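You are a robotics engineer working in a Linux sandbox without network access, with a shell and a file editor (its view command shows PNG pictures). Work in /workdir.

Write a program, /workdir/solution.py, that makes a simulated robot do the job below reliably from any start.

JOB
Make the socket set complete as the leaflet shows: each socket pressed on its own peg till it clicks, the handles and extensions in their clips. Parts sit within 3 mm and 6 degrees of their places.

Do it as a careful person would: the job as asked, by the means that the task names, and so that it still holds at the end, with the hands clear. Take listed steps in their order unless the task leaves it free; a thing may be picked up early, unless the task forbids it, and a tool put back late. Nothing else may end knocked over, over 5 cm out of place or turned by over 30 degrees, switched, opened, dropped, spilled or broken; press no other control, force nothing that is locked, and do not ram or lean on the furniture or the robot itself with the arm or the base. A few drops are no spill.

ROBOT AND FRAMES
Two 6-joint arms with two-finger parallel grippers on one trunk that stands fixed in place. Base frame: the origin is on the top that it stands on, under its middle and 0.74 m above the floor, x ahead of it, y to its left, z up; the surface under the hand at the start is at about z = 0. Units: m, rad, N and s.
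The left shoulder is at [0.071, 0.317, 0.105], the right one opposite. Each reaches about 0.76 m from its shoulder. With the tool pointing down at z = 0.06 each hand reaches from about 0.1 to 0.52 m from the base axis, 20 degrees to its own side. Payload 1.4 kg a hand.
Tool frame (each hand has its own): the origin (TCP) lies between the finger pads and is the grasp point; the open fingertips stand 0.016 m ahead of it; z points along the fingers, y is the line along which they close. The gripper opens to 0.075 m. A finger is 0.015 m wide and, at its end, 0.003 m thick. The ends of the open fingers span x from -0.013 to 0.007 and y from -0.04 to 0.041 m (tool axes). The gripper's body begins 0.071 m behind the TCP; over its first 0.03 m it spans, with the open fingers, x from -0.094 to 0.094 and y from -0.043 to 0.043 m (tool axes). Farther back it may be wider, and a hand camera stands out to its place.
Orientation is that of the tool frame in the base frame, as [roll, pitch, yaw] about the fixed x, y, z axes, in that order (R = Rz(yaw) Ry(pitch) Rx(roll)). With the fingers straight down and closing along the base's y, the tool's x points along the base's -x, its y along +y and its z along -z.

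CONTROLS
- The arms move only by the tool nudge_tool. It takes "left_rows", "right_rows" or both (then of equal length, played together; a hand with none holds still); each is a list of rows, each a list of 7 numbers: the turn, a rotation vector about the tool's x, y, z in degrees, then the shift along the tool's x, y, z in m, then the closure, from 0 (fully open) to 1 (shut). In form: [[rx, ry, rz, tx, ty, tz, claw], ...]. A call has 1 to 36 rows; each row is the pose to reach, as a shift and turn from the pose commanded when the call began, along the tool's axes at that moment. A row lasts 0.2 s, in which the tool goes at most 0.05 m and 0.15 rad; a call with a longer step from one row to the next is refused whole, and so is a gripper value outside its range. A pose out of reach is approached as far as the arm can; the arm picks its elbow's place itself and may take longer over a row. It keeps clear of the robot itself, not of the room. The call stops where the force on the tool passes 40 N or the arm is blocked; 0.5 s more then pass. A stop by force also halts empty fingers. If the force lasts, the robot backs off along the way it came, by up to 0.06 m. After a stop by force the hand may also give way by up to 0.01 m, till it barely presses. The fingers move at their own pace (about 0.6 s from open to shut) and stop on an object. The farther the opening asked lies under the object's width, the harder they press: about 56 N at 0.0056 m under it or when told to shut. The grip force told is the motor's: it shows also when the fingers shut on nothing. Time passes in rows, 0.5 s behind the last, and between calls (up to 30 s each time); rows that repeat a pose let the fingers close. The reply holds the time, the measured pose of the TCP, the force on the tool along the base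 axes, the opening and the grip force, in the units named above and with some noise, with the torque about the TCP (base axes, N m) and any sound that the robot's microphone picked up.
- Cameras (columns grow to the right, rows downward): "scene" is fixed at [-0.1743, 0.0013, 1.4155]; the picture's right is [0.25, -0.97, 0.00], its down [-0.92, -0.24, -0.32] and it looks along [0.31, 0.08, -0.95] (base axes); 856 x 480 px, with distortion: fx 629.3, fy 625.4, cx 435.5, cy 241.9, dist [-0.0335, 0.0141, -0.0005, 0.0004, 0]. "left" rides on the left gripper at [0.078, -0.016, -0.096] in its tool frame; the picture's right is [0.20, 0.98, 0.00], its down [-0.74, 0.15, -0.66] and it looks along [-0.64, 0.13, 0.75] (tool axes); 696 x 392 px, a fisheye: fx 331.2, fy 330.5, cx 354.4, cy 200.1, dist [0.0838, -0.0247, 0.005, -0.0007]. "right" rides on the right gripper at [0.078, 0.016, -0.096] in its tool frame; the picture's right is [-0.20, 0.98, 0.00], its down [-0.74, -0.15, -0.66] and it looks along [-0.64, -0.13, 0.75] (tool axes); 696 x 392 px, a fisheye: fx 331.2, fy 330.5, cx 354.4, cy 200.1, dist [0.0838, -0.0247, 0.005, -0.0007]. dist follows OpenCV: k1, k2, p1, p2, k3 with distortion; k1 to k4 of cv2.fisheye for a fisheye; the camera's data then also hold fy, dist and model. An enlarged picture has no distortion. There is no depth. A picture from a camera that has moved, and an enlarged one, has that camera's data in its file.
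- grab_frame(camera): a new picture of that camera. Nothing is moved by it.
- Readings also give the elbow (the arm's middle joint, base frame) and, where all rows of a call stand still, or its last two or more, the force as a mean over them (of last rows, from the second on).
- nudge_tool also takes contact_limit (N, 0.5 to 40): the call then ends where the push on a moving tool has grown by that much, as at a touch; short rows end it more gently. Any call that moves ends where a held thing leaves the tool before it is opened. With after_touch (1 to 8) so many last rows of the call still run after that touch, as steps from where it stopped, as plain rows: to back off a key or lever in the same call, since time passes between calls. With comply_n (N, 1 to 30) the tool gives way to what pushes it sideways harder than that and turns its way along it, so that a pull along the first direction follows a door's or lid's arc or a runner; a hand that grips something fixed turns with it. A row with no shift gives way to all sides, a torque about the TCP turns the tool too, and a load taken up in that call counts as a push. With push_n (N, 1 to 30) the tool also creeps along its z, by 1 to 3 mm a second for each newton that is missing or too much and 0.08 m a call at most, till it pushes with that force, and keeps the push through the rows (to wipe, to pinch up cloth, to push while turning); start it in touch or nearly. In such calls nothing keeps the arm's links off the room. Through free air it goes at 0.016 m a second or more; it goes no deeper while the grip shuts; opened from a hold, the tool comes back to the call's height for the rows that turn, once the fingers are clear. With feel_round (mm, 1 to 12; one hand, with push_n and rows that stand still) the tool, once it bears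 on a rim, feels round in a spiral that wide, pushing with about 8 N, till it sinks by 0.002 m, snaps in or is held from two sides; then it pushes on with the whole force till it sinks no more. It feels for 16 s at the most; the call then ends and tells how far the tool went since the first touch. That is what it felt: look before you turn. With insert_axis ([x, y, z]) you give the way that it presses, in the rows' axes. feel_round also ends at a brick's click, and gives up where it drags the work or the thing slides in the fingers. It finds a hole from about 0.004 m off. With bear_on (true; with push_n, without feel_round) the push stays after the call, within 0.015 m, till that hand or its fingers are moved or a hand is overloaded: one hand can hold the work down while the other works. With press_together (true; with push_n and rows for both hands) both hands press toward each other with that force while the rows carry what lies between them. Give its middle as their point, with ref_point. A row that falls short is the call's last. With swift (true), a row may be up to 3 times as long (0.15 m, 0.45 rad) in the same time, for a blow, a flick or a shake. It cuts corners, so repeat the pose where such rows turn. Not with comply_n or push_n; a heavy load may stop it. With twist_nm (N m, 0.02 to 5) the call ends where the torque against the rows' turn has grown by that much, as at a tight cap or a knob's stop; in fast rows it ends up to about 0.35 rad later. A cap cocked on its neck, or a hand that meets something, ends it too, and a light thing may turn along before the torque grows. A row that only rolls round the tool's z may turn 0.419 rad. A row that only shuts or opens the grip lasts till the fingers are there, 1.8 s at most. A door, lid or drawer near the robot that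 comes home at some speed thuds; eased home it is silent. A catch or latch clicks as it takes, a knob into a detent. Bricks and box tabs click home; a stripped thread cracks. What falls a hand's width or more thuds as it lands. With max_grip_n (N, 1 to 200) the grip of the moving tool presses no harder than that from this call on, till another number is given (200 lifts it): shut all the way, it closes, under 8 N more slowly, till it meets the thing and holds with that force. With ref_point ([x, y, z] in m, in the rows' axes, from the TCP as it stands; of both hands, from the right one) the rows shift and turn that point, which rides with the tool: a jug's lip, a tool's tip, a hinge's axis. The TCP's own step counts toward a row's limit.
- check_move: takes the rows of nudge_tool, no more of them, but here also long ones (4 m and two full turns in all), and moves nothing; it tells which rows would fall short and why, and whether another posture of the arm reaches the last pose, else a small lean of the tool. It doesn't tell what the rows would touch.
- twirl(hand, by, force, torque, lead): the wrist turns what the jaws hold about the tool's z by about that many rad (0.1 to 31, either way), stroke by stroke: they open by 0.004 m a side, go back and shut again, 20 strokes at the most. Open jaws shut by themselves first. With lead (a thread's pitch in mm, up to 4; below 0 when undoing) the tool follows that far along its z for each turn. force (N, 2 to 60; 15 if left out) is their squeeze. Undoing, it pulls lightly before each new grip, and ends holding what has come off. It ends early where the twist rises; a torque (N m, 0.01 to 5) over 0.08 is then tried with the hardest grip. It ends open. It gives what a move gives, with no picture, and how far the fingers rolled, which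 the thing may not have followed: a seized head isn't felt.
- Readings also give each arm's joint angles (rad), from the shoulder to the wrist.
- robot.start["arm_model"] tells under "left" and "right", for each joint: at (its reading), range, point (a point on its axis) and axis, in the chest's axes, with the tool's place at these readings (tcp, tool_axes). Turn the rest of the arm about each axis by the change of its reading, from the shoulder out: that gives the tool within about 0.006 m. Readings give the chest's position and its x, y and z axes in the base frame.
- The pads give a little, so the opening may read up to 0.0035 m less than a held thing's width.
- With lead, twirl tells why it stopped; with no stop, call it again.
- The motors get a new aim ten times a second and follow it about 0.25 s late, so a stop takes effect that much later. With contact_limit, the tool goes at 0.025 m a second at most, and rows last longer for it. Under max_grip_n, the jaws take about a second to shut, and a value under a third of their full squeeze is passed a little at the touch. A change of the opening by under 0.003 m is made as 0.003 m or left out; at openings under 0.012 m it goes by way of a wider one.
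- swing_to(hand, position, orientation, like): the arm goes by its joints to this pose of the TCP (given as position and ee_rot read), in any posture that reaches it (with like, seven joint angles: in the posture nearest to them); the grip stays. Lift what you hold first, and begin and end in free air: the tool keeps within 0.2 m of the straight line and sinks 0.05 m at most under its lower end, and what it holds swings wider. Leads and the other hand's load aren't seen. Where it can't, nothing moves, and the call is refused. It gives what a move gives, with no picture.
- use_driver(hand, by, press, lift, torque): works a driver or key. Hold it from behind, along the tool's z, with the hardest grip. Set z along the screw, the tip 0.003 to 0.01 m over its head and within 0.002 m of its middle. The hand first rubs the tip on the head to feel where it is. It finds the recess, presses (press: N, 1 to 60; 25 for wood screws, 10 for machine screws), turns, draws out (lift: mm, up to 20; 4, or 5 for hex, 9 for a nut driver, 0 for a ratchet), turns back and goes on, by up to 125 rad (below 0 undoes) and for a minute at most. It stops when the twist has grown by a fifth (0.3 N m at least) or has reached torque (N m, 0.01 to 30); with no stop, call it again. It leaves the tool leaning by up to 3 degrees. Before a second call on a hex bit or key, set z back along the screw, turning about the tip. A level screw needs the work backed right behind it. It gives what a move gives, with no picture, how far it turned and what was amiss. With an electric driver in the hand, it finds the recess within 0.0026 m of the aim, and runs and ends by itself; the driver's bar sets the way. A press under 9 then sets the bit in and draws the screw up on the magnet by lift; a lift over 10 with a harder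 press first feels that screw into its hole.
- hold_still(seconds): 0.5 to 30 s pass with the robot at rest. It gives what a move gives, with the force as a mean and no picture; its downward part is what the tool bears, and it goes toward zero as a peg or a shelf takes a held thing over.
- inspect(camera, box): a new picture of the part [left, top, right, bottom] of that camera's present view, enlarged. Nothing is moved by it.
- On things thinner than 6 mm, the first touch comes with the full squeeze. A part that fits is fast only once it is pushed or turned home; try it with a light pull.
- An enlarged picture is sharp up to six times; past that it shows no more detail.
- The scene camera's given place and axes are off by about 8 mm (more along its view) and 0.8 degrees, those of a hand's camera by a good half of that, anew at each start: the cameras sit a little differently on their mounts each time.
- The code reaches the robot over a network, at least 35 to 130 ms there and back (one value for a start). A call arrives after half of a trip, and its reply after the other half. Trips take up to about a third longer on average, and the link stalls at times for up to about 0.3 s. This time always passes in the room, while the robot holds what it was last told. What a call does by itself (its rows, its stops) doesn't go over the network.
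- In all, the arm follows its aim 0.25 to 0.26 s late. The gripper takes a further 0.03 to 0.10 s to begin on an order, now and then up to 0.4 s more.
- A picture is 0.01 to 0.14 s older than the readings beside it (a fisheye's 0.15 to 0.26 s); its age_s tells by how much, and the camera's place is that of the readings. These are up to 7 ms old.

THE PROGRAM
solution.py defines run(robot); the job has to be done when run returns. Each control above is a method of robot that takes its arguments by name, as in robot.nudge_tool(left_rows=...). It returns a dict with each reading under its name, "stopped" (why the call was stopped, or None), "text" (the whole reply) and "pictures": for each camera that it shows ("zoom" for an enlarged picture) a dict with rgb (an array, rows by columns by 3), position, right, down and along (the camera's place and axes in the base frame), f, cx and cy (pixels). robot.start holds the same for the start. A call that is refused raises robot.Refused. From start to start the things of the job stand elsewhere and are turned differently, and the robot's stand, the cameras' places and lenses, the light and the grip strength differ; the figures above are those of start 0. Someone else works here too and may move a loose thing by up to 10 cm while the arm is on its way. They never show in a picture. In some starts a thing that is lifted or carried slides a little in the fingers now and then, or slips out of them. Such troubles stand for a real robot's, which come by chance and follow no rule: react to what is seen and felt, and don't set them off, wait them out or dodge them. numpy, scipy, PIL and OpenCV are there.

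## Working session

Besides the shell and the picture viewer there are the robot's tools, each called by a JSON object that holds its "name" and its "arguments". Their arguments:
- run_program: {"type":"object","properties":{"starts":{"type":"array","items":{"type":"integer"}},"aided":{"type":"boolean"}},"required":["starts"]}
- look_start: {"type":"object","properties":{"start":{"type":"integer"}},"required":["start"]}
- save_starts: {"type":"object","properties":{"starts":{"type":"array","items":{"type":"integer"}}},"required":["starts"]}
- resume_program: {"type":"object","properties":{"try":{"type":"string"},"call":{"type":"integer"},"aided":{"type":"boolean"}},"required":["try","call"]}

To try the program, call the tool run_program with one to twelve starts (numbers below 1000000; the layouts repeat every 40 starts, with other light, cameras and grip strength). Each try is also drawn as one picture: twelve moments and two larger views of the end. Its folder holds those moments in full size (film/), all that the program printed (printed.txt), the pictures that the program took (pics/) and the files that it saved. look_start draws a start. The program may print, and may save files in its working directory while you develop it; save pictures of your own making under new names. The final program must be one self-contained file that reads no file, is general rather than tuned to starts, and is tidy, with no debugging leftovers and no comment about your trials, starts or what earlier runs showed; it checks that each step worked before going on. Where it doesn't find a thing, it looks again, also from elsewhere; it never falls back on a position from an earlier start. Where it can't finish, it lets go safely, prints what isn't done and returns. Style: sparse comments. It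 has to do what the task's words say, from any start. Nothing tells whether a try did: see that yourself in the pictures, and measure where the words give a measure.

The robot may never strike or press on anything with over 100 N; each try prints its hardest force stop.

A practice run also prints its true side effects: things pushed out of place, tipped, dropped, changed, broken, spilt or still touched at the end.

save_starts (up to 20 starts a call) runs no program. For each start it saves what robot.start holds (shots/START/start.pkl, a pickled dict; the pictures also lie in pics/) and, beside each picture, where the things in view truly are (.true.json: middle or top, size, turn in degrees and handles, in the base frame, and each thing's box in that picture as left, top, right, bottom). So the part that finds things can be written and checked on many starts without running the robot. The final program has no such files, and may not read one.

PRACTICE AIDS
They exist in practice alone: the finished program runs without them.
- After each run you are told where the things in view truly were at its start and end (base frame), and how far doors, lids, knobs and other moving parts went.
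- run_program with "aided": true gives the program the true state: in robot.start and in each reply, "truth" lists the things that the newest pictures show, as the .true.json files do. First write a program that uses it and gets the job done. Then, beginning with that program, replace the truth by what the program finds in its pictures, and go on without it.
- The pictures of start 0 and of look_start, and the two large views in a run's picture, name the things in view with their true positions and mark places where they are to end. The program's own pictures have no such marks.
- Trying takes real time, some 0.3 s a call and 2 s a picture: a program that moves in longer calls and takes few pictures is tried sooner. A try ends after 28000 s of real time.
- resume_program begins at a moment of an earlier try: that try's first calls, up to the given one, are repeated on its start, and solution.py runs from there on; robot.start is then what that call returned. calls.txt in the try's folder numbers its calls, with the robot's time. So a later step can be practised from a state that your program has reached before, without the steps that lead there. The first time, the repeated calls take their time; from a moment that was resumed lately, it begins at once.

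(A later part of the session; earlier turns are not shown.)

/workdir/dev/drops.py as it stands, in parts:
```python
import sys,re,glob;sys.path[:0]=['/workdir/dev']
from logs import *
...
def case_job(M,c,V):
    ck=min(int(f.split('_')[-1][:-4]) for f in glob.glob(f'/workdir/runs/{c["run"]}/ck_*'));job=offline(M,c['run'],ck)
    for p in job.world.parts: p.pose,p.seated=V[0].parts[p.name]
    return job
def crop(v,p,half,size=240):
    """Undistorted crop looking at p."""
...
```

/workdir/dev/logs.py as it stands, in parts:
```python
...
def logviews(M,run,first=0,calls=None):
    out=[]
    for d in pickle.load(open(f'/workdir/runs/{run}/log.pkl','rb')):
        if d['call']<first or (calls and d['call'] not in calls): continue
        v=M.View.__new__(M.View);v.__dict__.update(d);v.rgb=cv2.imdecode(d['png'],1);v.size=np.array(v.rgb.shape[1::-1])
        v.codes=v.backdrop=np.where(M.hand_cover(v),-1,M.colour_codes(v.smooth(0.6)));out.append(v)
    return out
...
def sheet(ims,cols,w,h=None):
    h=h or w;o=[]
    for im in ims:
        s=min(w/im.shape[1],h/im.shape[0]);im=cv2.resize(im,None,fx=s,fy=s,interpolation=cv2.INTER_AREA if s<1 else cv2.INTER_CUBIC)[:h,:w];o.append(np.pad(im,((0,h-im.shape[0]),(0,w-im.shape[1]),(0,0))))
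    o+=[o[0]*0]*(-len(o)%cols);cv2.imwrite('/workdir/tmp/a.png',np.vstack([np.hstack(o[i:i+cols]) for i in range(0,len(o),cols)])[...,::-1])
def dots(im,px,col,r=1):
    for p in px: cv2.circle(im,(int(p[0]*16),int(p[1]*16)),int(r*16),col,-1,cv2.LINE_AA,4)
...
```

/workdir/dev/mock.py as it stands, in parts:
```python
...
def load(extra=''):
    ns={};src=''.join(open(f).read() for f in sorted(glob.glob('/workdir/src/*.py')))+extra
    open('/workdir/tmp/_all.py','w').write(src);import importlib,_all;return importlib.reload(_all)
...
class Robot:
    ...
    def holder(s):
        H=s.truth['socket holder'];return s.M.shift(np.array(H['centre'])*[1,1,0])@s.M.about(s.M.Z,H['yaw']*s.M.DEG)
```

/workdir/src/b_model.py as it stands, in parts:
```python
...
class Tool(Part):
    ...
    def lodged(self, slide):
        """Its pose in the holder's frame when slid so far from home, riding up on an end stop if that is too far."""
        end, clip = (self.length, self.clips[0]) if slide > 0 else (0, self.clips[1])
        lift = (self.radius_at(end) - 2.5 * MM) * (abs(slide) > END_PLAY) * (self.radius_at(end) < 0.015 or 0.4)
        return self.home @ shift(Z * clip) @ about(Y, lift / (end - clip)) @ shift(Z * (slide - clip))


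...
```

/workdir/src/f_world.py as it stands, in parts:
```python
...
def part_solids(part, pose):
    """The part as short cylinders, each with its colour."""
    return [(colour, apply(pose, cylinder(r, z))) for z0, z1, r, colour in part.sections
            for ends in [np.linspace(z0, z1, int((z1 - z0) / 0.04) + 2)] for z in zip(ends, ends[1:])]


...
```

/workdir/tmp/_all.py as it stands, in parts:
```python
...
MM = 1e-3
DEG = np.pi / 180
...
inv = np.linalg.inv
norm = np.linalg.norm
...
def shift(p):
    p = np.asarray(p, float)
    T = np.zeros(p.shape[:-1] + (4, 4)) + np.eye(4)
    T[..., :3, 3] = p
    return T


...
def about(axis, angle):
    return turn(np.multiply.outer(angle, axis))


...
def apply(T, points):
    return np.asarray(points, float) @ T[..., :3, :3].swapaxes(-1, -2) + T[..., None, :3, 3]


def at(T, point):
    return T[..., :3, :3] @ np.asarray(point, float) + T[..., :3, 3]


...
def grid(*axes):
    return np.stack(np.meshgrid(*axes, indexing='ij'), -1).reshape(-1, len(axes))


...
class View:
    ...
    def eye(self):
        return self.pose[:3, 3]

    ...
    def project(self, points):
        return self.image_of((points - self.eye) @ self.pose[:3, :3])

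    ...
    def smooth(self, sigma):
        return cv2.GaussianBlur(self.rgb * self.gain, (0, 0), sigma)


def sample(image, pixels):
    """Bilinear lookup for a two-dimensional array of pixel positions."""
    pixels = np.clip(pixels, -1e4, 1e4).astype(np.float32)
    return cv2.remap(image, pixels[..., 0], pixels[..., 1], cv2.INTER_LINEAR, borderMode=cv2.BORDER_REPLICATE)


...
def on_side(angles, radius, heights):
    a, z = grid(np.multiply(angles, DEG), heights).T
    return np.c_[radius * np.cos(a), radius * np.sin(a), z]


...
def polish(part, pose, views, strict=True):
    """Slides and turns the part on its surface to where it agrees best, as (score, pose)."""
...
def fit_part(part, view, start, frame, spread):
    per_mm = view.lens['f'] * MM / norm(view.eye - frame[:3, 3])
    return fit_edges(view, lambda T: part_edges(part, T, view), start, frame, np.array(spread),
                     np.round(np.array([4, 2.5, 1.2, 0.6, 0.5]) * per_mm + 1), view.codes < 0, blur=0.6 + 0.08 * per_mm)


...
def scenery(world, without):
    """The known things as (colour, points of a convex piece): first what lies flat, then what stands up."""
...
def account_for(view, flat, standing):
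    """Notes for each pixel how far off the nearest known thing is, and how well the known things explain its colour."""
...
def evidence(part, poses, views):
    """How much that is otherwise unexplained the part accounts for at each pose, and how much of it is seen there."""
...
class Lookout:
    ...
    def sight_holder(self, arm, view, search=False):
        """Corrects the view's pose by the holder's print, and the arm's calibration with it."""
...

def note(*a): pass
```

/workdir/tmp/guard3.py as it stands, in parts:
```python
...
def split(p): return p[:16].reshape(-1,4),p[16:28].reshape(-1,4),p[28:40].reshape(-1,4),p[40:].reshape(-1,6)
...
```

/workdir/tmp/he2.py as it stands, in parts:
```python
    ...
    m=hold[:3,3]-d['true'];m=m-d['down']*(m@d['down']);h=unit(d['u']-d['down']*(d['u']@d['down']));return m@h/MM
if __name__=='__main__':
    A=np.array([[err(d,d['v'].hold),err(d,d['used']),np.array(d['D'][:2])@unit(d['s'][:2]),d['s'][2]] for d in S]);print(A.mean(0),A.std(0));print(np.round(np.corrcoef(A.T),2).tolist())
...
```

View /workdir/tmp/a.png

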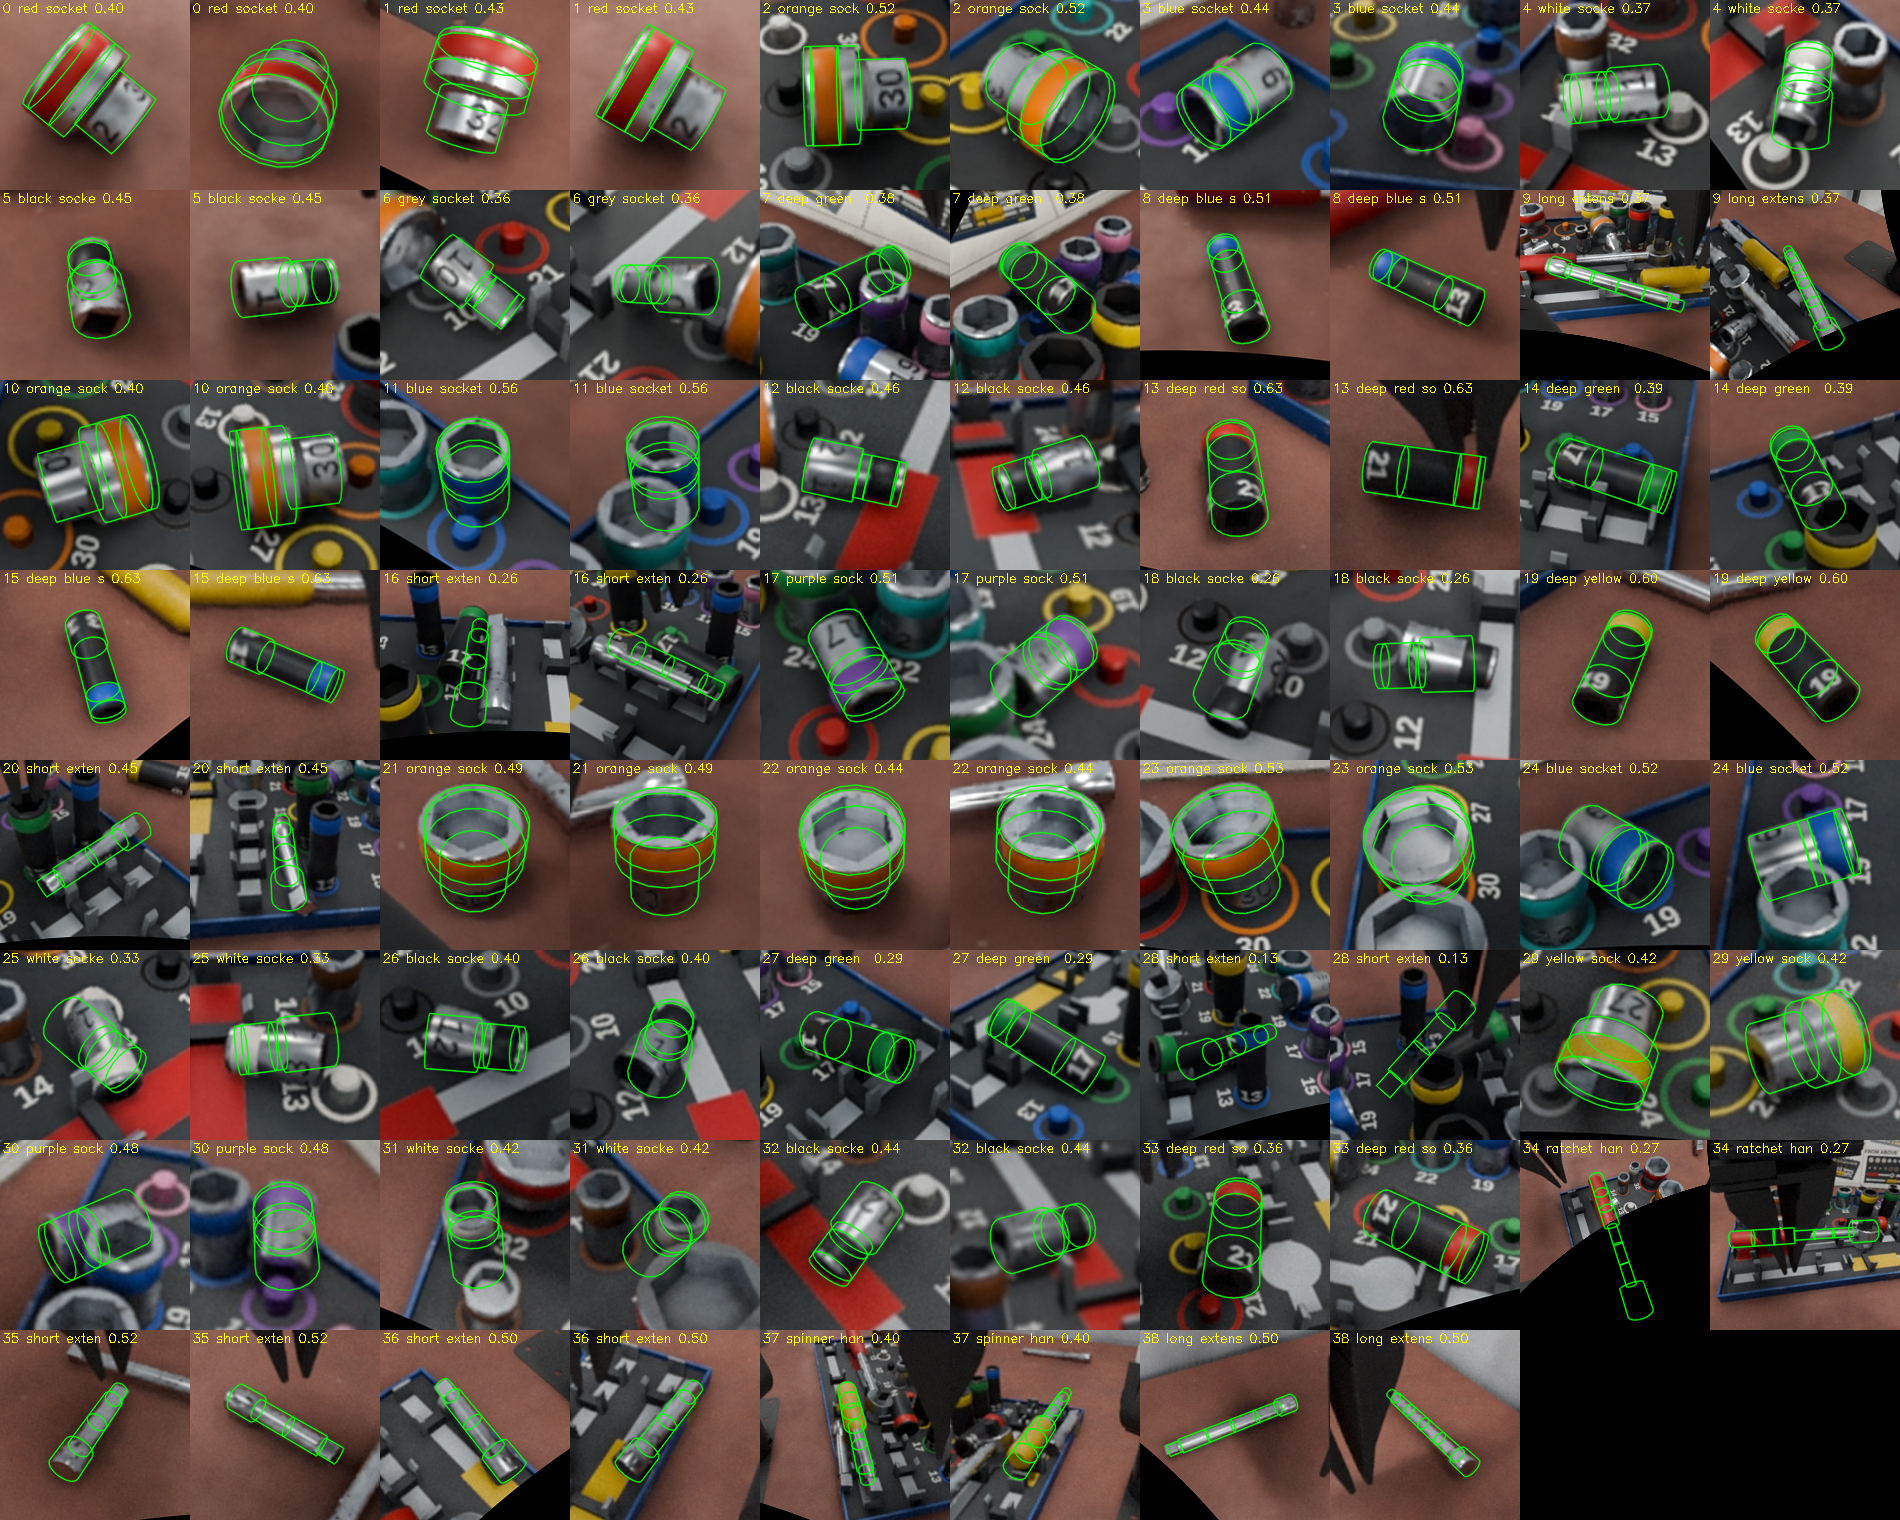

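```bash
cd /workdir && cat > tmp/tl.py <<'E'
import sys,re,glob
for d in sorted(sum([glob.glob('/workdir/runs/%s*'%p) for p in sys.argv[1:]],[])):
    out=[];tool=False;prev=''
    for l in open(d+'/notes.txt'):
        l=re.sub(' +',' ',l.strip());c,_,t=l.partition(' ');v=[float(x) for x in re.findall(r'-?\d+\.\d+',t)]
        f=lambda v:','.join(f'{x:g}' for x in v)
        if t.startswith('LEG'):
            tool='socket' not in t
            if tool: out.append(f'\n {c} {t[4:9]} {t.split()[-3][0]}{"" if "home" in t else " rest"}')
        elif t.startswith('check'): out.append(f'| C {f(v)}')
        elif t.startswith('VS') and prev.startswith('check') and len(v)>3: out.append(f'T {f(v[3:6])}')
        elif tool and t.startswith('spot'): out.append(f'sp {f(v[:2])}')
        elif tool and t.startswith('VS') and len(v)>3: out.append(('e ' if prev.startswith('spot') else 'h ')+f([round(a-b,1) for a,b in zip(v[:3],v[3:6])]))
        elif tool and t.startswith('down'): out.append(f'D {f(v[2:3])}')
        elif tool and t.startswith('rub'): out.append(f'{v[1]:g}/{v[2]:g}')
        if 'holder' not in t: prev=t
    print('==',d[-11:],' '.join(out))
E
python tmp/tl.py 040
```

```text
== 040_start44 
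 673 ratch l sp 0.74,0.66 e -1.8,1.4,-5.7 h 2,-0.2,-8.5 D -1.9 -3.3/-2.9 -1.7/-3.9 -2.9/-3 | C 0.47,0 T 1.3,0,5.5 
 695 short r sp 0.83,0.84 e 0.7,0.9,-1.3 h 3.5,0.7,-0.7 D 7.8 0.2/6.8 5.2/7.3 4/7.5 | C 0.64,-10 T -6.9,-1,3.5 
 716 short r sp 0.84,0.79 e 0.7,-1,0.1 h 2.7,1.2,-0.1 D 6.5 -3.3/4.1 -1.6/1.8 -1.5/1.7 | C 0.58,0 T -0.9,-1,0.5 
 737 spinn l rest sp 0.77,0.73 e -1.8,0.7,0 
 750 spinn l sp 0.77,0.67 e -1,1,0 h -0.3,0.1,-0.3 D 2.3 -1.6/2 1.7/-0.1 -1.4/1 | C 0.61,2 T 2.2,0,0.5 
 772 long  r rest sp 0.85,0.7 e 1.3,1.6,-0.3 
 786 long  l sp 0.85,0.82 e 0.1,-1.8,-0.3 h -1.3,-0.8,-1.3 D -0.8 -0.8/-1.1 -0.7/-1 -1.3/-0.7 | C 0.59,-1 T 1.2,0,0.5 | C 0.47,4 T 1.3,0,5.5 | C 0.62,-2 T -0.9,-1,0.5 | C 0.67,4 T 2.2,0,0.5 | C 0.47,3 T 1.2,0,0.5 
 818 ratch l sp 0.78,0.75 e -1.7,0.1,-2.7 h -1,0.2,-3 D 3.5 -2.2/3.2 0.1/3.3 -2/3.4 | C 0.48,0 T 0.3,0,5.5 
 838 spinn l sp 0.79,0.73 e -2,-1.2,1.3 
 1000 long  l
== 040_start61 
 710 ratch l sp 0.68,0.72 e -4,-3.7,-5.7 h 1.1,-0.9,-6 D 6.1 -6.6/5.4 -3.1/3.1 -0.5/4.6 | C 0.58,1 T 1,-1,4.5 
 735 short r sp 0.85,0.81 e -0.4,1.8,-1.4 h -0.8,-0.5,-1.8 D 0.4 -0.8/-2 0.3/-1.5 0.6/-1.7 | C 0.62,-1 T -0.2,0.2,0.5 
 757 spinn l rest sp 0.78,0.77 e -6.8,-3.4,0 
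 772 spinn r sp 0.74,0.7 e -2.3,-2.4,0 h -3.2,0,-0.2 D 4.8 -3.5/4.2 1.2/1.3 1.2/2.3 | C 0.61,2 T 1.7,-0.5,0.5 
 792 long  r rest sp 0.77,0.8 e 1.8,3.3,-0.3 
 803 long  r sp 0.82,0.62 e 1.3,2.6,-1.3 h 0.4,-1.2,-2.2 D 1.4 -1.9/-0.9 1.5/-2.2 1.3/-2 | C 0.55,2 T -1.4,1.4,0.5 | C 0.62,1 T 1,-1,4.5 | C 0.63,-2 T -0.2,0.2,0.5 | C 0.66,3 T 1.7,-0.5,0.5 | C 0.66,2 T -1.4,1.4,0.5 
 831 spinn r rest sp 0.77,0.74 e 1.9,-0.7,1 
 844 spinn r sp 0.79,0.78 e 1.5,3.4,0 h -0.4,-1.1,-0.3 D 2.3 -4.4/2.3 2.2/0.1 1.8/-0.5 | C 0.68,2 T -0.3,-0.5,0.5 | C 0.55,1 T 1,-1,4.5 | C 0.63,-2 T -0.2,0.2,0.5 | C 0.64,2 T -0.3,-0.5,0.5 | C 0.53,2 T -1.4,1.4,0.5 | C 0.54,2 T 1,-1,4.5 | C 0.61,1 T -0.2,0.2,0.5 | C 0.61,2 T -0.3,-0.5,0.5 | C 0.7,0 T -1.4,1.4,0.5
== 040_start76 
 510 ratch l sp 0.79,0.73 e -0.1,3.5,-5.7 h 2.6,-0.4,-8.1 D 1.8 -3.8/-1.6 -0.4/-1 -0.9/-0.3 | C 0.53,0 T -1.6,0.8,5.5 
 529 short r sp 0.85,0.84 e 1.6,-0.3,-1.3 h 1.9,0.3,-1 D 1.9 -2.2/-0.4 -0.8/0 -0.9/-0.1 | C 0.53,0 T -1.3,-0.3,0.5 
 552 spinn l sp 0.79,0.74 e 0.1,1.1,0 h -0.5,-0.2,-2 D 0.9 -1.4/-2 -0.1/-1.8 0.9/-1.4 | C 0.71,2 T 0.1,0.1,0.5 
 575 long  r rest sp 0.85,0.84 e 2.1,-1.6,-0.3 
 588 long  l sp 0.83,0.57 e -1.4,-1.3,-0.3 h 1.9,0.2,-2.1 D 2.4 -3.6/0.3 -0.9/0.3 -1.3/0 | C 0.56,0 T -1.2,-0.5,0.5 | C 0.59,0 T -1.6,0.8,5.5 | C 0.61,-1 T -1.3,-0.3,0.5 | C 0.64,1 T 0.1,0.1,0.5 | C 0.49,-8 T -1.2,-0.5,0.5 
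 674 long  l sp 0.8,0.67 e -6.6,-0.7,3.6 h -6.8,0.7,2.8 D 5.2 0.6/5.1 3.3/6.2 1/5.7 | C 0.53,5 T 6,-1.7,2.5 
 693 long  l sp 0.86,0.48 e 1.9,1.9,-0.9 h 1.9,0.5,-1.8 D 4.5 2/3 3.9/4.3 -1/4.5 | C 0.63,1 T -1.2,-0.5,0.5 | C 0.62,0 T -1.6,0.8,5.5 | C 0.62,-1 T -1.3,-0.3,0.5 | C 0.68,2 T 0.1,0.1,0.5 | C 0.57,2 T -1.2,-0.5,0.5
== 040_start86 
 743 ratch l sp 0.7,0.71 e -1.5,0.9,-5.7 h 2.2,1.3,-6.7 D 0 -3.4/-0.4 -0.7/-0.5 -0.2/-0.2 | C 0.55,2 T 0.3,-1.9,5.5 
 768 short r rest sp 0.84,0.83 e 0.4,1,-1.4 
 783 short r sp 0.72,0.54 e -1.5,-2.6,-1.3 h 0.2,-0.4,-1 D 1 -2.7/-0.1 0.6/-1.2 -0.6/0.2 | C 0.62,-1 T -0.7,-0.6,0.5 
 804 spinn l rest sp 0.77,0.77 e -0.7,-0.2,0 
 819 spinn r sp 0.79,0.83 e -0.2,-0.4,0 h 0.1,-0.6,-0.9 D 0.2 -2/-0.6 1.4/-0.2 0.5/-0.4 | C 0.63,1 T -1.3,-0.6,0.5 
 840 long  r rest sp 0.79,0.74 e 1.2,-0.8,-0.4 
 853 long  l sp 0.85,0.8 e 1.1,0.1,-0.3 h 1.1,0.4,3 D 6.7 0.5/6.5 2.1/8.3 1.6/7.7 | C 0.6,-6 T -4.5,-1,3.5 
 875 long  r sp 0.8,0.46 e -0.9,0.4,-0.1 h 0.5,-0.5,-1.2 D 1.5 -1.6/0.4 0.2/-0.6 0.7/-0.3 | C 0.78,0 T -1.5,-0.8,0.5 | C 0.56,0 T 0.3,-1.9,5.5 | C 0.69,-2 T -0.7,-0.6,0.5 | C 0.67,0 T -1.3,-0.6,0.5 | C 0.73,-2 T -1.5,-0.8,0.5
== 040_start92 
 589 ratch l sp 0.68,0.77 e 0,2,-5.7 h 0.7,0.1,-6.2 D -0.2 -2/-0.6 1/-0.4 0/-0.6 | C 0.58,1 T 0.2,-0.2,5.5 
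 611 short r sp 0.85,0.83 e 0.8,0.1,-1.4 h 1,-0.1,-2.3 D 1.4 -3.2/-1.5 0/-2.2 -0.2/-1.5 | C 0.62,0 T -1.7,0.6,0.5 
 633 spinn l sp 0.79,0.77 e -1.9,1.2,0 h -1,0.1,-0.5 D 3.4 -7.2/2.3 0.4/1.3 0.6/0.8 | C 0.66,2 T 1.9,0.2,0.5 
 657 long  r rest sp 0.82,0.72 e 4.6,1.2,-0.4 
 672 long  r rest sp 0.85,0.53 e 1.6,0.9,-0.4 
 686 long  l sp 0.81,0.8 e -1.2,0.8,-0.3 h -1.8,0.8,-1.1 D -0.5 -0.3/-1.1 1.9/-0.1 -0/-0.6 | C 0.8,-1 T 1.7,-0.6,0.5 | C 0.63,2 T 0.2,-0.2,5.5 | C 0.56,-2 T -1.7,0.6,0.5 | C 0.68,1 T 1.9,0.2,0.5 | C 0.66,-1 T 1.7,-0.6,0.5
== 040_start95 
 687 ratch l rest sp 0.73,0.66 e -1.3,0.4,-5.7 
 713 ratch l rest sp 0.76,0.64 e -1.8,1,-5.7 
 725 ratch r sp 0.77,0.77 e -0.5,0.5,-5.7 h 1.7,-1.7,-5.8 D 3.1 -3.3/1.9 -0.8/-1.7 -0.7/-1.1 | C 0.62,-1 T -0.2,-0.3,5.5 
 748 short r sp 0.86,0.77 e -1.1,-1.1,-1.3 h -1.1,-1.6,-2.2 D 5.4 -2.8/5.6 -1.2/4.5 -1.1/4.8 | C 0.37,3 T -1.7,0.2,3.5 
 768 short r sp 0.74,0.51 e -3.6,-1.3,-2.6 
 817 spinn l rest sp 0.77,0.75 e -2,0.9,0 
 834 spinn r sp 0.81,0.76 e 0,-0.7,0 h 0.1,-0.6,-2.7 D 2.6 -1.9/0.6 0.6/-1.2 -1.4/-2 | C 0.7,2 T 0.2,0,0.5 
 855 long  r rest sp 0.82,0.74 e -0.1,-0.9,-0.3 
 867 long  r sp 0.84,0.35 e -0.7,-1.2,-0.3 h 1.2,0.1,0.2 D 1.5 -1.2/0.6 0.1/0.1 0.5/-0.3 | C 0.64,4 T -1.4,0.5,0.5 
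 888 long  l sp 0.68,0.2 e -3.3,-0.6,1 h -4.8,0.8,1 D 8.3 -7.1/8.7 5.1/6.9 3.3/7.6 | C 0.71,2 T 0.6,0.3,0.5 | C 0.63,-2 T -0.2,-0.3,5.5 | C 0.67,2 T 0.2,0,0.5 | C 0.74,1 T 0.6,0.3,0.5
```

```bash
cd /workdir && cat > tmp/ck.py <<'E'
from sys import path,argv;path[:0]=['/workdir/dev']
from drops import *;import os
def checks(prefixes):
    out=[]
    for d in sorted(sum([glob.glob('/workdir/runs/%s*'%p) for p in prefixes],[])):
        L=[re.sub(' +',' ',l.strip()) for l in open(d+'/notes.txt')]
        for a,b in zip(L,L[1:]):
            if ' check ' in a and 'true' in b:
                v=[float(x) for x in re.findall(r'-?\d+\.\d+',b)];out.append(dict(run=d.split('/')[-1],call=int(a.split()[0]),old=[float(x) for x in a.split()[2:4]],true=v[3:6],tilt=v[6]))
    return out
def gather(M,prefixes):
    C=checks(prefixes);out=[]
    for run in sorted({c['run'] for c in C}):
        V={v.call:v for v in logviews(M,run,calls={c['call'] for c in C if c['run']==run})}
        for c in C:
            if c['run']!=run: continue
            v=V[c['call']];job=case_job(M,c,[v]);w=job.world;arm=job.arms[v.hand=='right']
            H=next(t for t in v.truth if 'holder' in t['name']);H=M.shift(np.array(H['centre'])*[1,1,0])@M.about(M.Z,np.radians(H['yaw']))
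            best=None
            for p in w.parts[16:]:
                t=next((t for t in v.truth if t['name']==p.name),None)
                if t:
                    e=np.linalg.norm((M.at(np.linalg.inv(H),t['centre'])-M.at(p.home,M.Z*p.length/2))*1e3-c['true'])
                    if best is None or e<best[0]: best=(e,p)
            part=best[1]
            if part.pose is None: part.pose=w.home(part)
            job.sight_holder(arm,v);out.append((c,job,v,part))
    return out
if __name__=='__main__':
    M=load('\ndef note(*a): pass');from _all import *
    G=gather(M,['040']);ims=[]
    bad=[g for g in G if g[0]['true'][2]>(7 if 'ratchet' in g[3].name else 2)];odd=[g for g in G if g not in bad and abs(g[0]['old'][1])>2.5]
    for c,job,v,part in bad+odd[:8]:
        home=job.world.home(part);im,pr=crop(v,at(home,Z*part.length/2),part.length*.5+.015,470)
        for _,S in part_solids(part,home): dots(im,pr(S)[::2],(0,255,0),.6)
        cv2.putText(im,f'{part.name[:7]} {c["old"]} {c["true"]}',(2,115),0,.5,(255,255,0),1);ims.append(im[100:370])
    sheet(ims,4,470,270)
E
python tmp/ck.py
```

```text
(no output)
```

View /workdir/tmp/a.png

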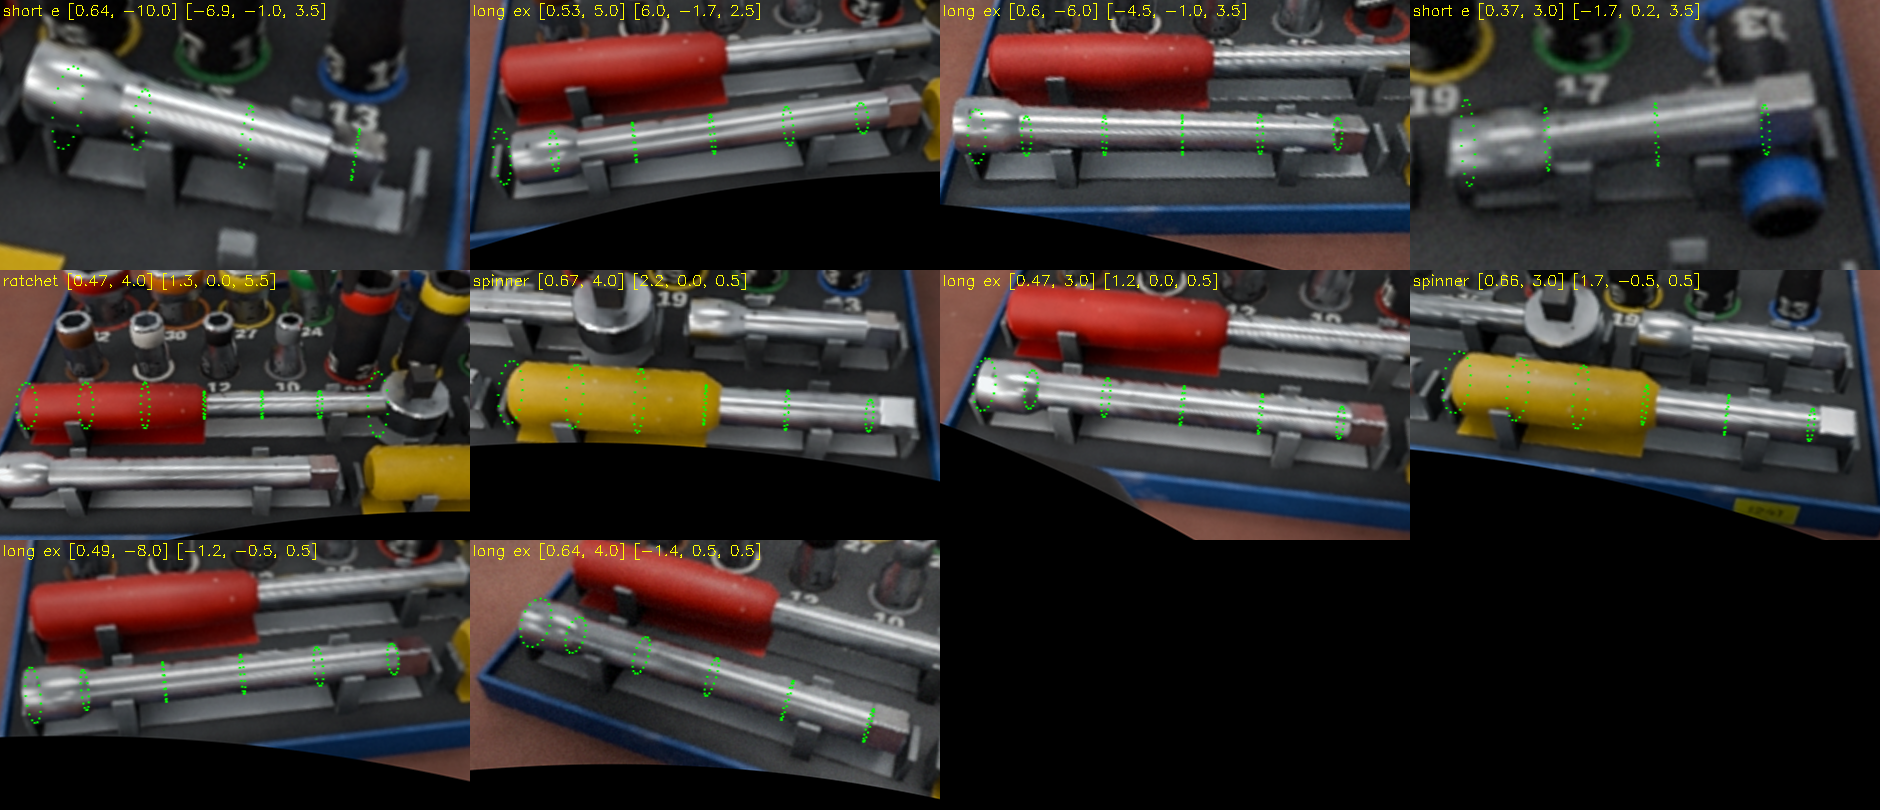

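```bash
cd /workdir && cat > tmp/ck2.py <<'E'
from sys import path,argv;path[:0]=['/workdir/dev','/workdir/tmp']
from ck import *
M=load('\ndef note(*a): pass');from _all import *
G=gather(M,['040','037']);rows={}
for c,job,v,part in G:
    home=job.world.home(part);mid=home@shift(Z*part.length/2)
    fits=[fit_part(part,v,job.world.holder@part.lodged(s),mid,[3*MM,.3*MM,3*MM,.002,.05,.001]) for s in (0,-5*MM,5*MM)]
    f=max(fits,key=lambda f:f.inliers);e=apply(inv(home)@f.pose,[Z*0,Z*part.length])/MM
    rows.setdefault(part.name,[]).append(f"{'BAD ' if c['true'][2]>(7 if 'ratchet' in part.name else 2) else ''}{e[0,0]:.1f},{e[1,0]:.1f} s{e[0,2]-c['true'][0]:.0f} q{f.share:.1f} t{c['tilt']:.0f}")
for k,r in rows.items(): print(k,' | '.join(r))
E
python tmp/ck2.py
```

```text
ratchet handle -0.5,1.0 s1 q0.7 t1 | -0.5,0.9 s1 q0.6 t1 | -1.0,0.9 s1 q0.6 t3 | -2.2,-3.8 s0 q0.6 t15 | -1.5,-1.4 s0 q0.6 t15 | -1.3,-1.5 s1 q0.6 t15 | -1.8,-1.1 s1 q0.6 t15 | 0.9,0.5 s4 q0.6 t4 | 0.8,0.3 s3 q0.6 t5 | 0.4,0.8 s3 q0.6 t6 | -0.7,-0.8 s1 q0.6 t7 | -0.8,-0.7 s2 q0.6 t9 | -1.2,0.1 s2 q0.7 t0 | -0.5,-0.2 s1 q0.6 t1 | 0.8,-3.3 s-0 q0.6 t1 | -0.0,-0.5 s1 q0.7 t2
short extension BAD 8.9,-5.0 s-0 q0.7 t17 | -2.6,1.4 s-1 q0.5 t15 | 10.6,1.2 s-1 q0.5 t15 | -1.5,0.8 s-1 q0.5 t15 | -0.9,2.3 s-1 q0.5 t15 | -0.9,0.7 s-1 q0.5 t15 | -1.2,1.8 s-1 q0.5 t15 | -1.1,-1.5 s-1 q0.5 t15 | 11.7,-3.7 s-0 q0.5 t15 | -1.5,-0.1 s-2 q0.5 t15 | -0.9,0.3 s-1 q0.6 t15 | -1.5,1.4 s-1 q0.6 t15 | -0.4,0.6 s1 q0.6 t15 | 12.5,-3.4 s-0 q0.5 t15 | BAD -2.8,-1.8 s-2 q0.6 t16
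spinner handle -0.0,0.1 s1 q0.6 t15 | 0.0,0.1 s2 q0.7 t15 | 0.4,-0.9 s2 q0.6 t15 | 0.1,-0.4 s2 q0.7 t15 | -0.8,0.1 s1 q0.7 t15 | -1.2,0.5 s2 q0.6 t15 | -1.1,0.7 s2 q0.6 t15 | 1.0,-0.8 s3 q0.6 t15 | 0.9,-1.1 s3 q0.7 t15 | 0.6,-0.6 s3 q0.6 t15 | -1.0,-0.1 s1 q0.6 t15 | -1.3,-0.5 s1 q0.6 t15 | -0.5,0.5 s2 q0.6 t15 | 0.1,-0.6 s-1 q0.6 t15 | -0.9,-2.9 s1 q0.7 t15 | -1.6,-2.0 s1 q0.6 t15
long extension -1.1,0.1 s-1 q0.8 t15 | -0.3,0.1 s-0 q0.8 t15 | -0.2,-0.3 s1 q0.8 t15 | -0.2,-0.7 s0 q0.8 t15 | -0.5,-0.5 s0 q0.8 t15 | -0.1,0.1 s0 q0.7 t15 | -0.7,0.1 s-1 q0.8 t15 | -0.8,0.6 s-0 q0.8 t15 | BAD -2.2,4.3 s-0 q0.8 t14 | 0.2,-2.5 s0 q0.8 t15 | 0.4,-1.7 s0 q0.8 t15 | BAD 7.0,-1.7 s-0 q0.7 t15 | -1.0,-2.8 s-1 q0.8 t15 | -0.6,-1.8 s0 q0.8 t15 | -0.9,-0.9 s-1 q0.8 t15 | -0.8,-0.5 s-0 q0.8 t15 | -0.2,0.3 s0 q0.8 t15 | -2.3,-0.1 s2 q0.8 t15 | -1.3,-0.1 s-1 q0.8 t15
```

```bash
cd /workdir && cat > tmp/rt.py <<'E'
import pickle,glob,sys,re
for d in sorted(sum([glob.glob('/workdir/runs/%s*'%p) for p in sys.argv[2:]],[])):
    L=pickle.load(open(d+'/log.pkl','rb'));out=[];last=None
    for v in L:
        t=next((t for t in v['truth'] if t['name']==sys.argv[1]),None)
        if t:
            k=(t['tilt'],round(t['centre'][2]*1e3),v['held']==sys.argv[1])
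            if k!=last: out.append(f"{v['call']}:{k[0]:.0f}@{k[1]}{'H'*k[2]}")
            last=k
    print(d[-11:],' '.join(out))
print(t)
E
python tmp/rt.py "ratchet handle" 035 040 041; python tmp/rt.py "long extension" 040_start6 040_start9;  python tmp/rt.py "spinner handle" 040_start6 040_start92; grep -h -A8 "LEG ratchet" runs/040*/notes.txt | grep width
```

```text
035_start40 7:1@17 1606:0@57H 1617:2@36 1721:3@36
040_start61 6:15@9 806:13@10 813:13@51H 823:15@31
040_start92 6:15@9 697:14@49H 708:15@31
040_start95 6:15@9 877:16@49H 888:15@31 899:15@47H 909:15@31
{'name': 'long extension', 'centre': [0.185, -0.144, 0.031], 'size': [0.16, 0.022, 0.022], 'yaw': -85.0, 'tilt': 15, 'foot_top_z': [0.017, 0.044]}
040_start61 6:15@13 783:14@48H 792:15@31 846:15@13 854:14@50H 863:15@31
040_start92 6:15@13 646:15@50H 657:15@31
{'name': 'spinner handle', 'centre': [0.209, -0.01, 0.031], 'size': [0.16, 0.026, 0.026], 'yaw': -86.0, 'tilt': 15, 'foot_top_z': [0.015, 0.047]}
680   width left -0.4 [-1.7, 0.1, 1.1] [92.7, 0.0, -154.3]
823   width left -0.7 [0.4, -0.1, -0.8] [127.3, 0.0, -127.3]
717   width left -0.6 [0.2, 0.1, -0.3] [127.3, 0.0, -127.3]
515   width left -0.6 [0.2, 0.6, -0.6] [109.6, 0.0, -142.8]
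750   width left -0.6 [-0.6, 0.2, -0.9] [127.3, 0.0, -127.3]
594   width left -0.6 [1.6, 1.2, 0.1] [127.3, 0.0, -127.3]
692   width left -0.6 [-1.4, 1.7, 2.3] [127.3, 0.0, -127.3]
718   width left -0.6 [-1.6, 2.2, 2.0] [127.3, 0.0, -127.3]
732   width right -0.4 [-1.0, -0.5, -1.4] [127.3, 0.0, -127.3]Traceback (most recent call last):
  File "/workdir/tmp/rt.py", line 3, in <module>
    L=pickle.load(open(d+'/log.pkl','rb'));out=[];last=None
                  ~~~~^^^^^^^^^^^^^^^^^^^
FileNotFoundError: [Errno 2] No such file or directory: '/workdir/runs/035_start46/log.pkl'
```

```bash
cd /workdir && python tmp/rt.py "ratchet handle" 040 041; cat > tmp/v3.py <<'E'
from sys import path;path[:0]=['/workdir/dev']
from drops import *
M=load('\ndef note(*a): pass');from _all import *
ims=[]
for run,a,b in (('040_start61',722,760),('040_start86',752,770),('040_start76',520,530)):
    for v in logviews(M,run,calls=range(a,b))[:2]:
        p=part(M,'ratchet handle');im,pr=crop(v,at(v.holder@p.home,Z*.19),.055,320);cv2.putText(im,f'{run[-2:]} {v.call} {v.held}',(2,15),0,.5,(255,255,0),1);ims.append(im)
sheet(ims,6,320)
E
python tmp/v3.py
```

```text
040_start44 6:1@17 684:1@58H 695:1@36 827:2@54H 838:3@36
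040_start61 6:1@17 721:2@57H 735:15@35
040_start76 6:1@17 519:1@60H 529:4@36 608:5@36 693:6@36
040_start86 6:1@17 754:1@56H 768:7@36 804:8@36 875:9@36
040_start92 6:1@17 598:1@55H 611:0@36 708:1@36
040_start95 6:1@17 736:4@54H 748:1@36 778:2@36
041_start44 6:1@17 671:2@57H 682:6@36 742:7@36
041_start61 6:1@17 602:1@53H 616:31@42
041_start76 6:1@17 464:0@57H 475:7@41 523:10@40
041_start86 6:1@17
041_start92 6:1@17 512:1@55H 525:18@38 549:17@38 611:16@38
041_start95 6:1@17 496:1@53H 510:3@45 519:3@60H 531:14@45 540:15@59H 549:18@45
{'name': 'ratchet handle', 'centre': [0.234, -0.175, 0.045], 'size': [0.23, 0.036, 0.036], 'yaw': -87.0, 'tilt': 18, 'foot_top_z': [0.017, 0.073]}
```

View /workdir/tmp/a.png

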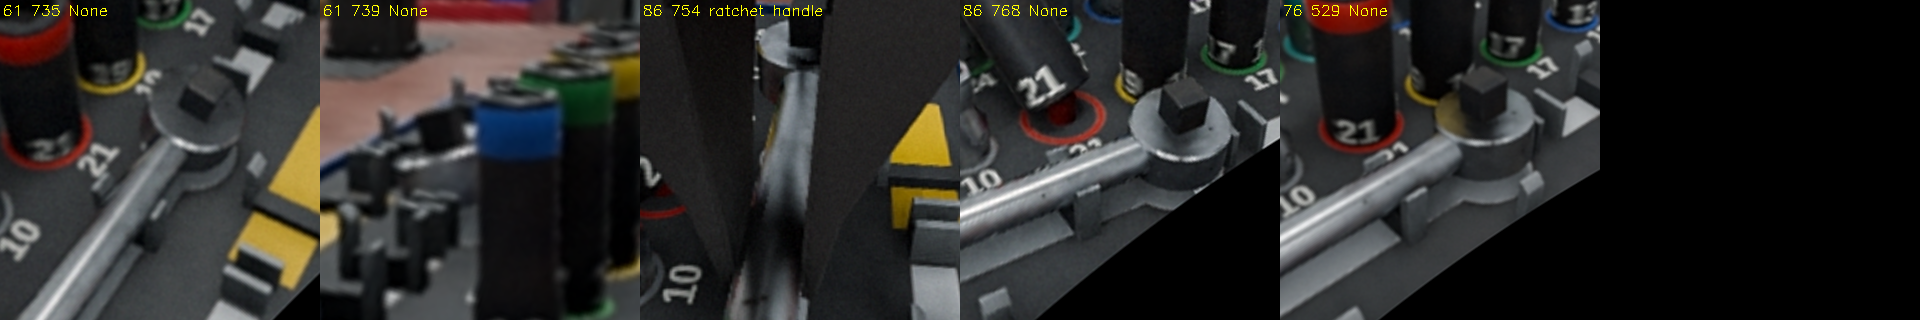

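```bash
cd /workdir && cat > tmp/ck3.py <<'E'
from sys import path,argv;path[:0]=['/workdir/dev','/workdir/tmp']
from ck import *
M=load('\ndef note(*a): pass');from _all import *
G=gather(M,['040','037']);rows={}
for c,job,v,part in G:
    w=job.world;home=w.home(part);account_for(v,*scenery(w,part))
    g=grid(np.arange(-4,13,.5),np.arange(-4,13,.5),np.arange(-10,11,1.))*MM
    poses=home@shift(np.c_[g[:,0],0*g[:,0],g[:,2]])@about(Y,(g[:,1]-g[:,0])/part.length)
    t,s=evidence(part,poses,[v]);k=t.argmax();e=g[k]/MM;level=(abs(g[:,:2])<1.1*MM).all(1)&(abs(g[:,2])<2.5*MM)
    rows.setdefault(part.name,[]).append(f"{'BAD ' if c['true'][2]>(7 if 'ratchet' in part.name else 2) else ''}{e[0]:g},{e[1]:g} s{e[2]-c['true'][0]:.0f} q{t[k]/s[k]*100:.0f} r{t[level].max()/t[k]*100:.0f}")
for k,r in rows.items(): print(k,' | '.join(r))
E
python tmp/ck3.py
```

```text
ratchet handle 0,4.5 s-5 q49 r76 | -1.5,8.5 s6 q43 r86 | -0.5,3.5 s3 q44 r75 | -3.5,-2.5 s-7 q34 r78 | -1.5,3 s-5 q50 r85 | -1.5,-4 s-6 q49 r79 | -4,7.5 s0 q43 r82 | 0.5,4 s-1 q50 r83 | 0,-1 s-0 q45 r100 | -1,6.5 s6 q49 r87 | -2,10.5 s-2 q51 r83 | -2.5,8 s-0 q52 r91 | 1.5,9 s-1 q47 r92 | 0,12.5 s-3 q44 r83 | -1,1.5 s-4 q45 r84 | -0.5,4.5 s-5 q47 r90
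short extension BAD 12.5,9.5 s-3 q35 r62 | 5,11 s-2 q45 r65 | 7,3 s-3 q41 r83 | 7.5,9 s-5 q39 r83 | -0.5,7 s3 q35 r80 | 6,9.5 s-3 q41 r80 | 1.5,3 s-10 q38 r85 | 4,2 s-1 q34 r79 | 7,8 s-2 q39 r84 | 3.5,3 s3 q38 r72 | 6.5,0.5 s-1 q39 r81 | 9,9 s6 q49 r69 | 7,11 s8 q39 r86 | 6.5,8.5 s-2 q39 r85 | BAD 7.5,12 s7 q40 r60
spinner handle -0.5,4 s5 q59 r90 | 3,11.5 s1 q54 r85 | 4,3 s4 q53 r69 | 0.5,-0.5 s0 q58 r100 | 3.5,3 s0 q55 r87 | 3.5,2.5 s3 q55 r79 | -1,0 s-2 q56 r100 | 1,-3 s-2 q54 r97 | 0,4.5 s4 q65 r91 | 0,-2 s-1 q60 r99 | 2.5,3 s-2 q58 r88 | 5,-4 s5 q56 r94 | 3,4 s-1 q56 r90 | 2.5,11.5 s-2 q46 r90 | -4,12.5 s-1 q47 r86 | -4,2.5 s1 q59 r92
long extension 12.5,1 s-5 q41 r62 | 12.5,2.5 s4 q45 r93 | 3.5,4 s-2 q48 r93 | -3,-1 s3 q46 r90 | -3,0 s7 q46 r95 | 0,2 s1 q44 r97 | 3.5,3 s-2 q54 r81 | 0.5,-2 s3 q45 r98 | BAD -3.5,10 s-3 q51 r86 | 0,-3 s-5 q47 r91 | -0.5,-1.5 s-5 q45 r92 | BAD 9,3.5 s0 q55 r84 | 12,2.5 s8 q39 r57 | 4,2 s0 q49 r86 | 11.5,6.5 s3 q56 r64 | 11.5,0.5 s5 q45 r90 | -4,1 s-6 q44 r93 | 4,3 s2 q26 r73 | 2,2 s-3 q42 r94
```

```bash
cd /workdir && cat > tmp/ck4.py <<'E'
from sys import path,argv;path[:0]=['/workdir/dev','/workdir/tmp']
from ck import *
M=load('\ndef note(*a): pass');from _all import *
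G=gather(M,['040','037','041']);rows={}
def slope(part,home,v):
    z0,z1,r,_=part.sections[1];eye=at(inv(home),v.eye)
    zs=np.linspace(z0+7*MM,z1-5*MM,40);P=on_side(np.arctan2(eye[1],eye[0])/DEG+np.arcsin(np.linspace(-.95,.6,24)*np.sign(eye[1]))/DEG,r,zs)
    A=np.arange(-12,12.1,.25)*DEG;piv=shift(np.outer(np.where(A>0,*part.clips),Z))
    px=v.project(apply(home@piv@about(Y,A)@inv(piv),P));I=sample(v.smooth(.6).mean(2),px).reshape(len(A),24,40)
    sc=np.abs(np.diff(I.mean(2),axis=1)).sum(1)/np.abs(np.diff(I,axis=1)).mean(2).sum(1)
    return A[sc.argmax()]/DEG,sc.max(),sc[48]
for c,job,v,part in G:
    w=job.world;home=w.home(part);a,q,q0=slope(part,home,v);ag=polish.__globals__['agreement'](part,home@shift(np.outer([-2*MM,0,2*MM],Z)),[v],False).max()
    rows.setdefault(part.name,[]).append(f"{'BAD ' if c['true'][2]>(7 if 'ratchet' in part.name else 2) else ''}{a:g} q{q*100:.0f}/{q0*100:.0f} a{ag*100:.0f}")
for k,r in rows.items(): print(k,' | '.join(r))
E
python tmp/ck4.py
```

```text
ratchet handle 0.5 q94/91 a47 | 0.5 q97/94 a46 | 0 q96/96 a48 | 0 q96/96 a58 | 0 q89/89 a60 | 0 q94/94 a53 | 0 q95/95 a54 | 0 q98/98 a52 | 0.25 q96/94 a59 | 0.25 q95/95 a59 | 0 q94/94 a54 | 0 q92/92 a55 | 0.5 q95/95 a56 | 0 q97/97 a63 | 0.25 q99/99 a60 | 0 q95/95 a65 | 0 q97/97 a53 | BAD 0.5 q86/86 a54 | BAD 2.5 q97/72 a48 | BAD -2 q95/81 a54 | BAD -8 q96/53 a11 | BAD -4 q95/81 a45 | BAD -3 q96/85 a12
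short extension BAD -8 q95/55 a33 | 0.75 q98/96 a59 | 0.5 q96/95 a62 | 0 q97/97 a62 | 0.5 q96/95 a63 | 0.75 q95/95 a63 | 0.5 q95/95 a60 | 0.5 q96/95 a53 | 0.75 q95/94 a61 | 1.25 q96/94 a54 | 0.5 q95/95 a59 | 1.5 q97/96 a70 | 0.25 q99/99 a62 | 0 q97/97 a60 | BAD 8.5 q97/75 a17 | 1 q98/95 a67
spinner handle 0.25 q99/98 a61 | 0.5 q100/99 a63 | 0.25 q97/96 a62 | 0.75 q99/96 a64 | 1.5 q98/94 a68 | 1.5 q98/94 a63 | 0.5 q98/94 a61 | -0.25 q99/99 a71 | 0.75 q99/98 a61 | 0.25 q99/98 a67 | 0.75 q98/97 a62 | 1.5 q98/94 a67 | 0.25 q99/98 a65 | 0.25 q99/99 a68 | 0.25 q100/97 a70 | 0 q99/99 a66 | 1.25 q100/97 a63 | 0.25 q97/97 a62 | 0.75 q99/96 a59 | -0.25 q98/98 a69 | BAD -5 q97/90 a20 | BAD -3 q94/89 a15 | BAD -2.5 q96/86 a10
long extension 0.5 q97/95 a58 | 0.5 q97/93 a42 | 0.5 q96/95 a55 | 0.5 q98/95 a66 | 0.5 q97/94 a60 | 0.25 q97/96 a70 | 0.75 q99/92 a54 | 1.25 q97/90 a43 | BAD 3.25 q97/58 a29 | -0.5 q98/97 a59 | -0.5 q98/97 a57 | BAD -2.75 q96/62 a26 | -0.5 q98/96 a77 | 0.25 q96/95 a73 | 0.5 q96/94 a76 | 0.25 q96/96 a65 | 1 q92/88 a61 | -1 q95/94 a71 | 0.25 q97/97 a73 | 0 q98/98 a73 | 1.25 q96/85 a61 | 0.75 q97/95 a69 | 0.25 q97/96 a63
```

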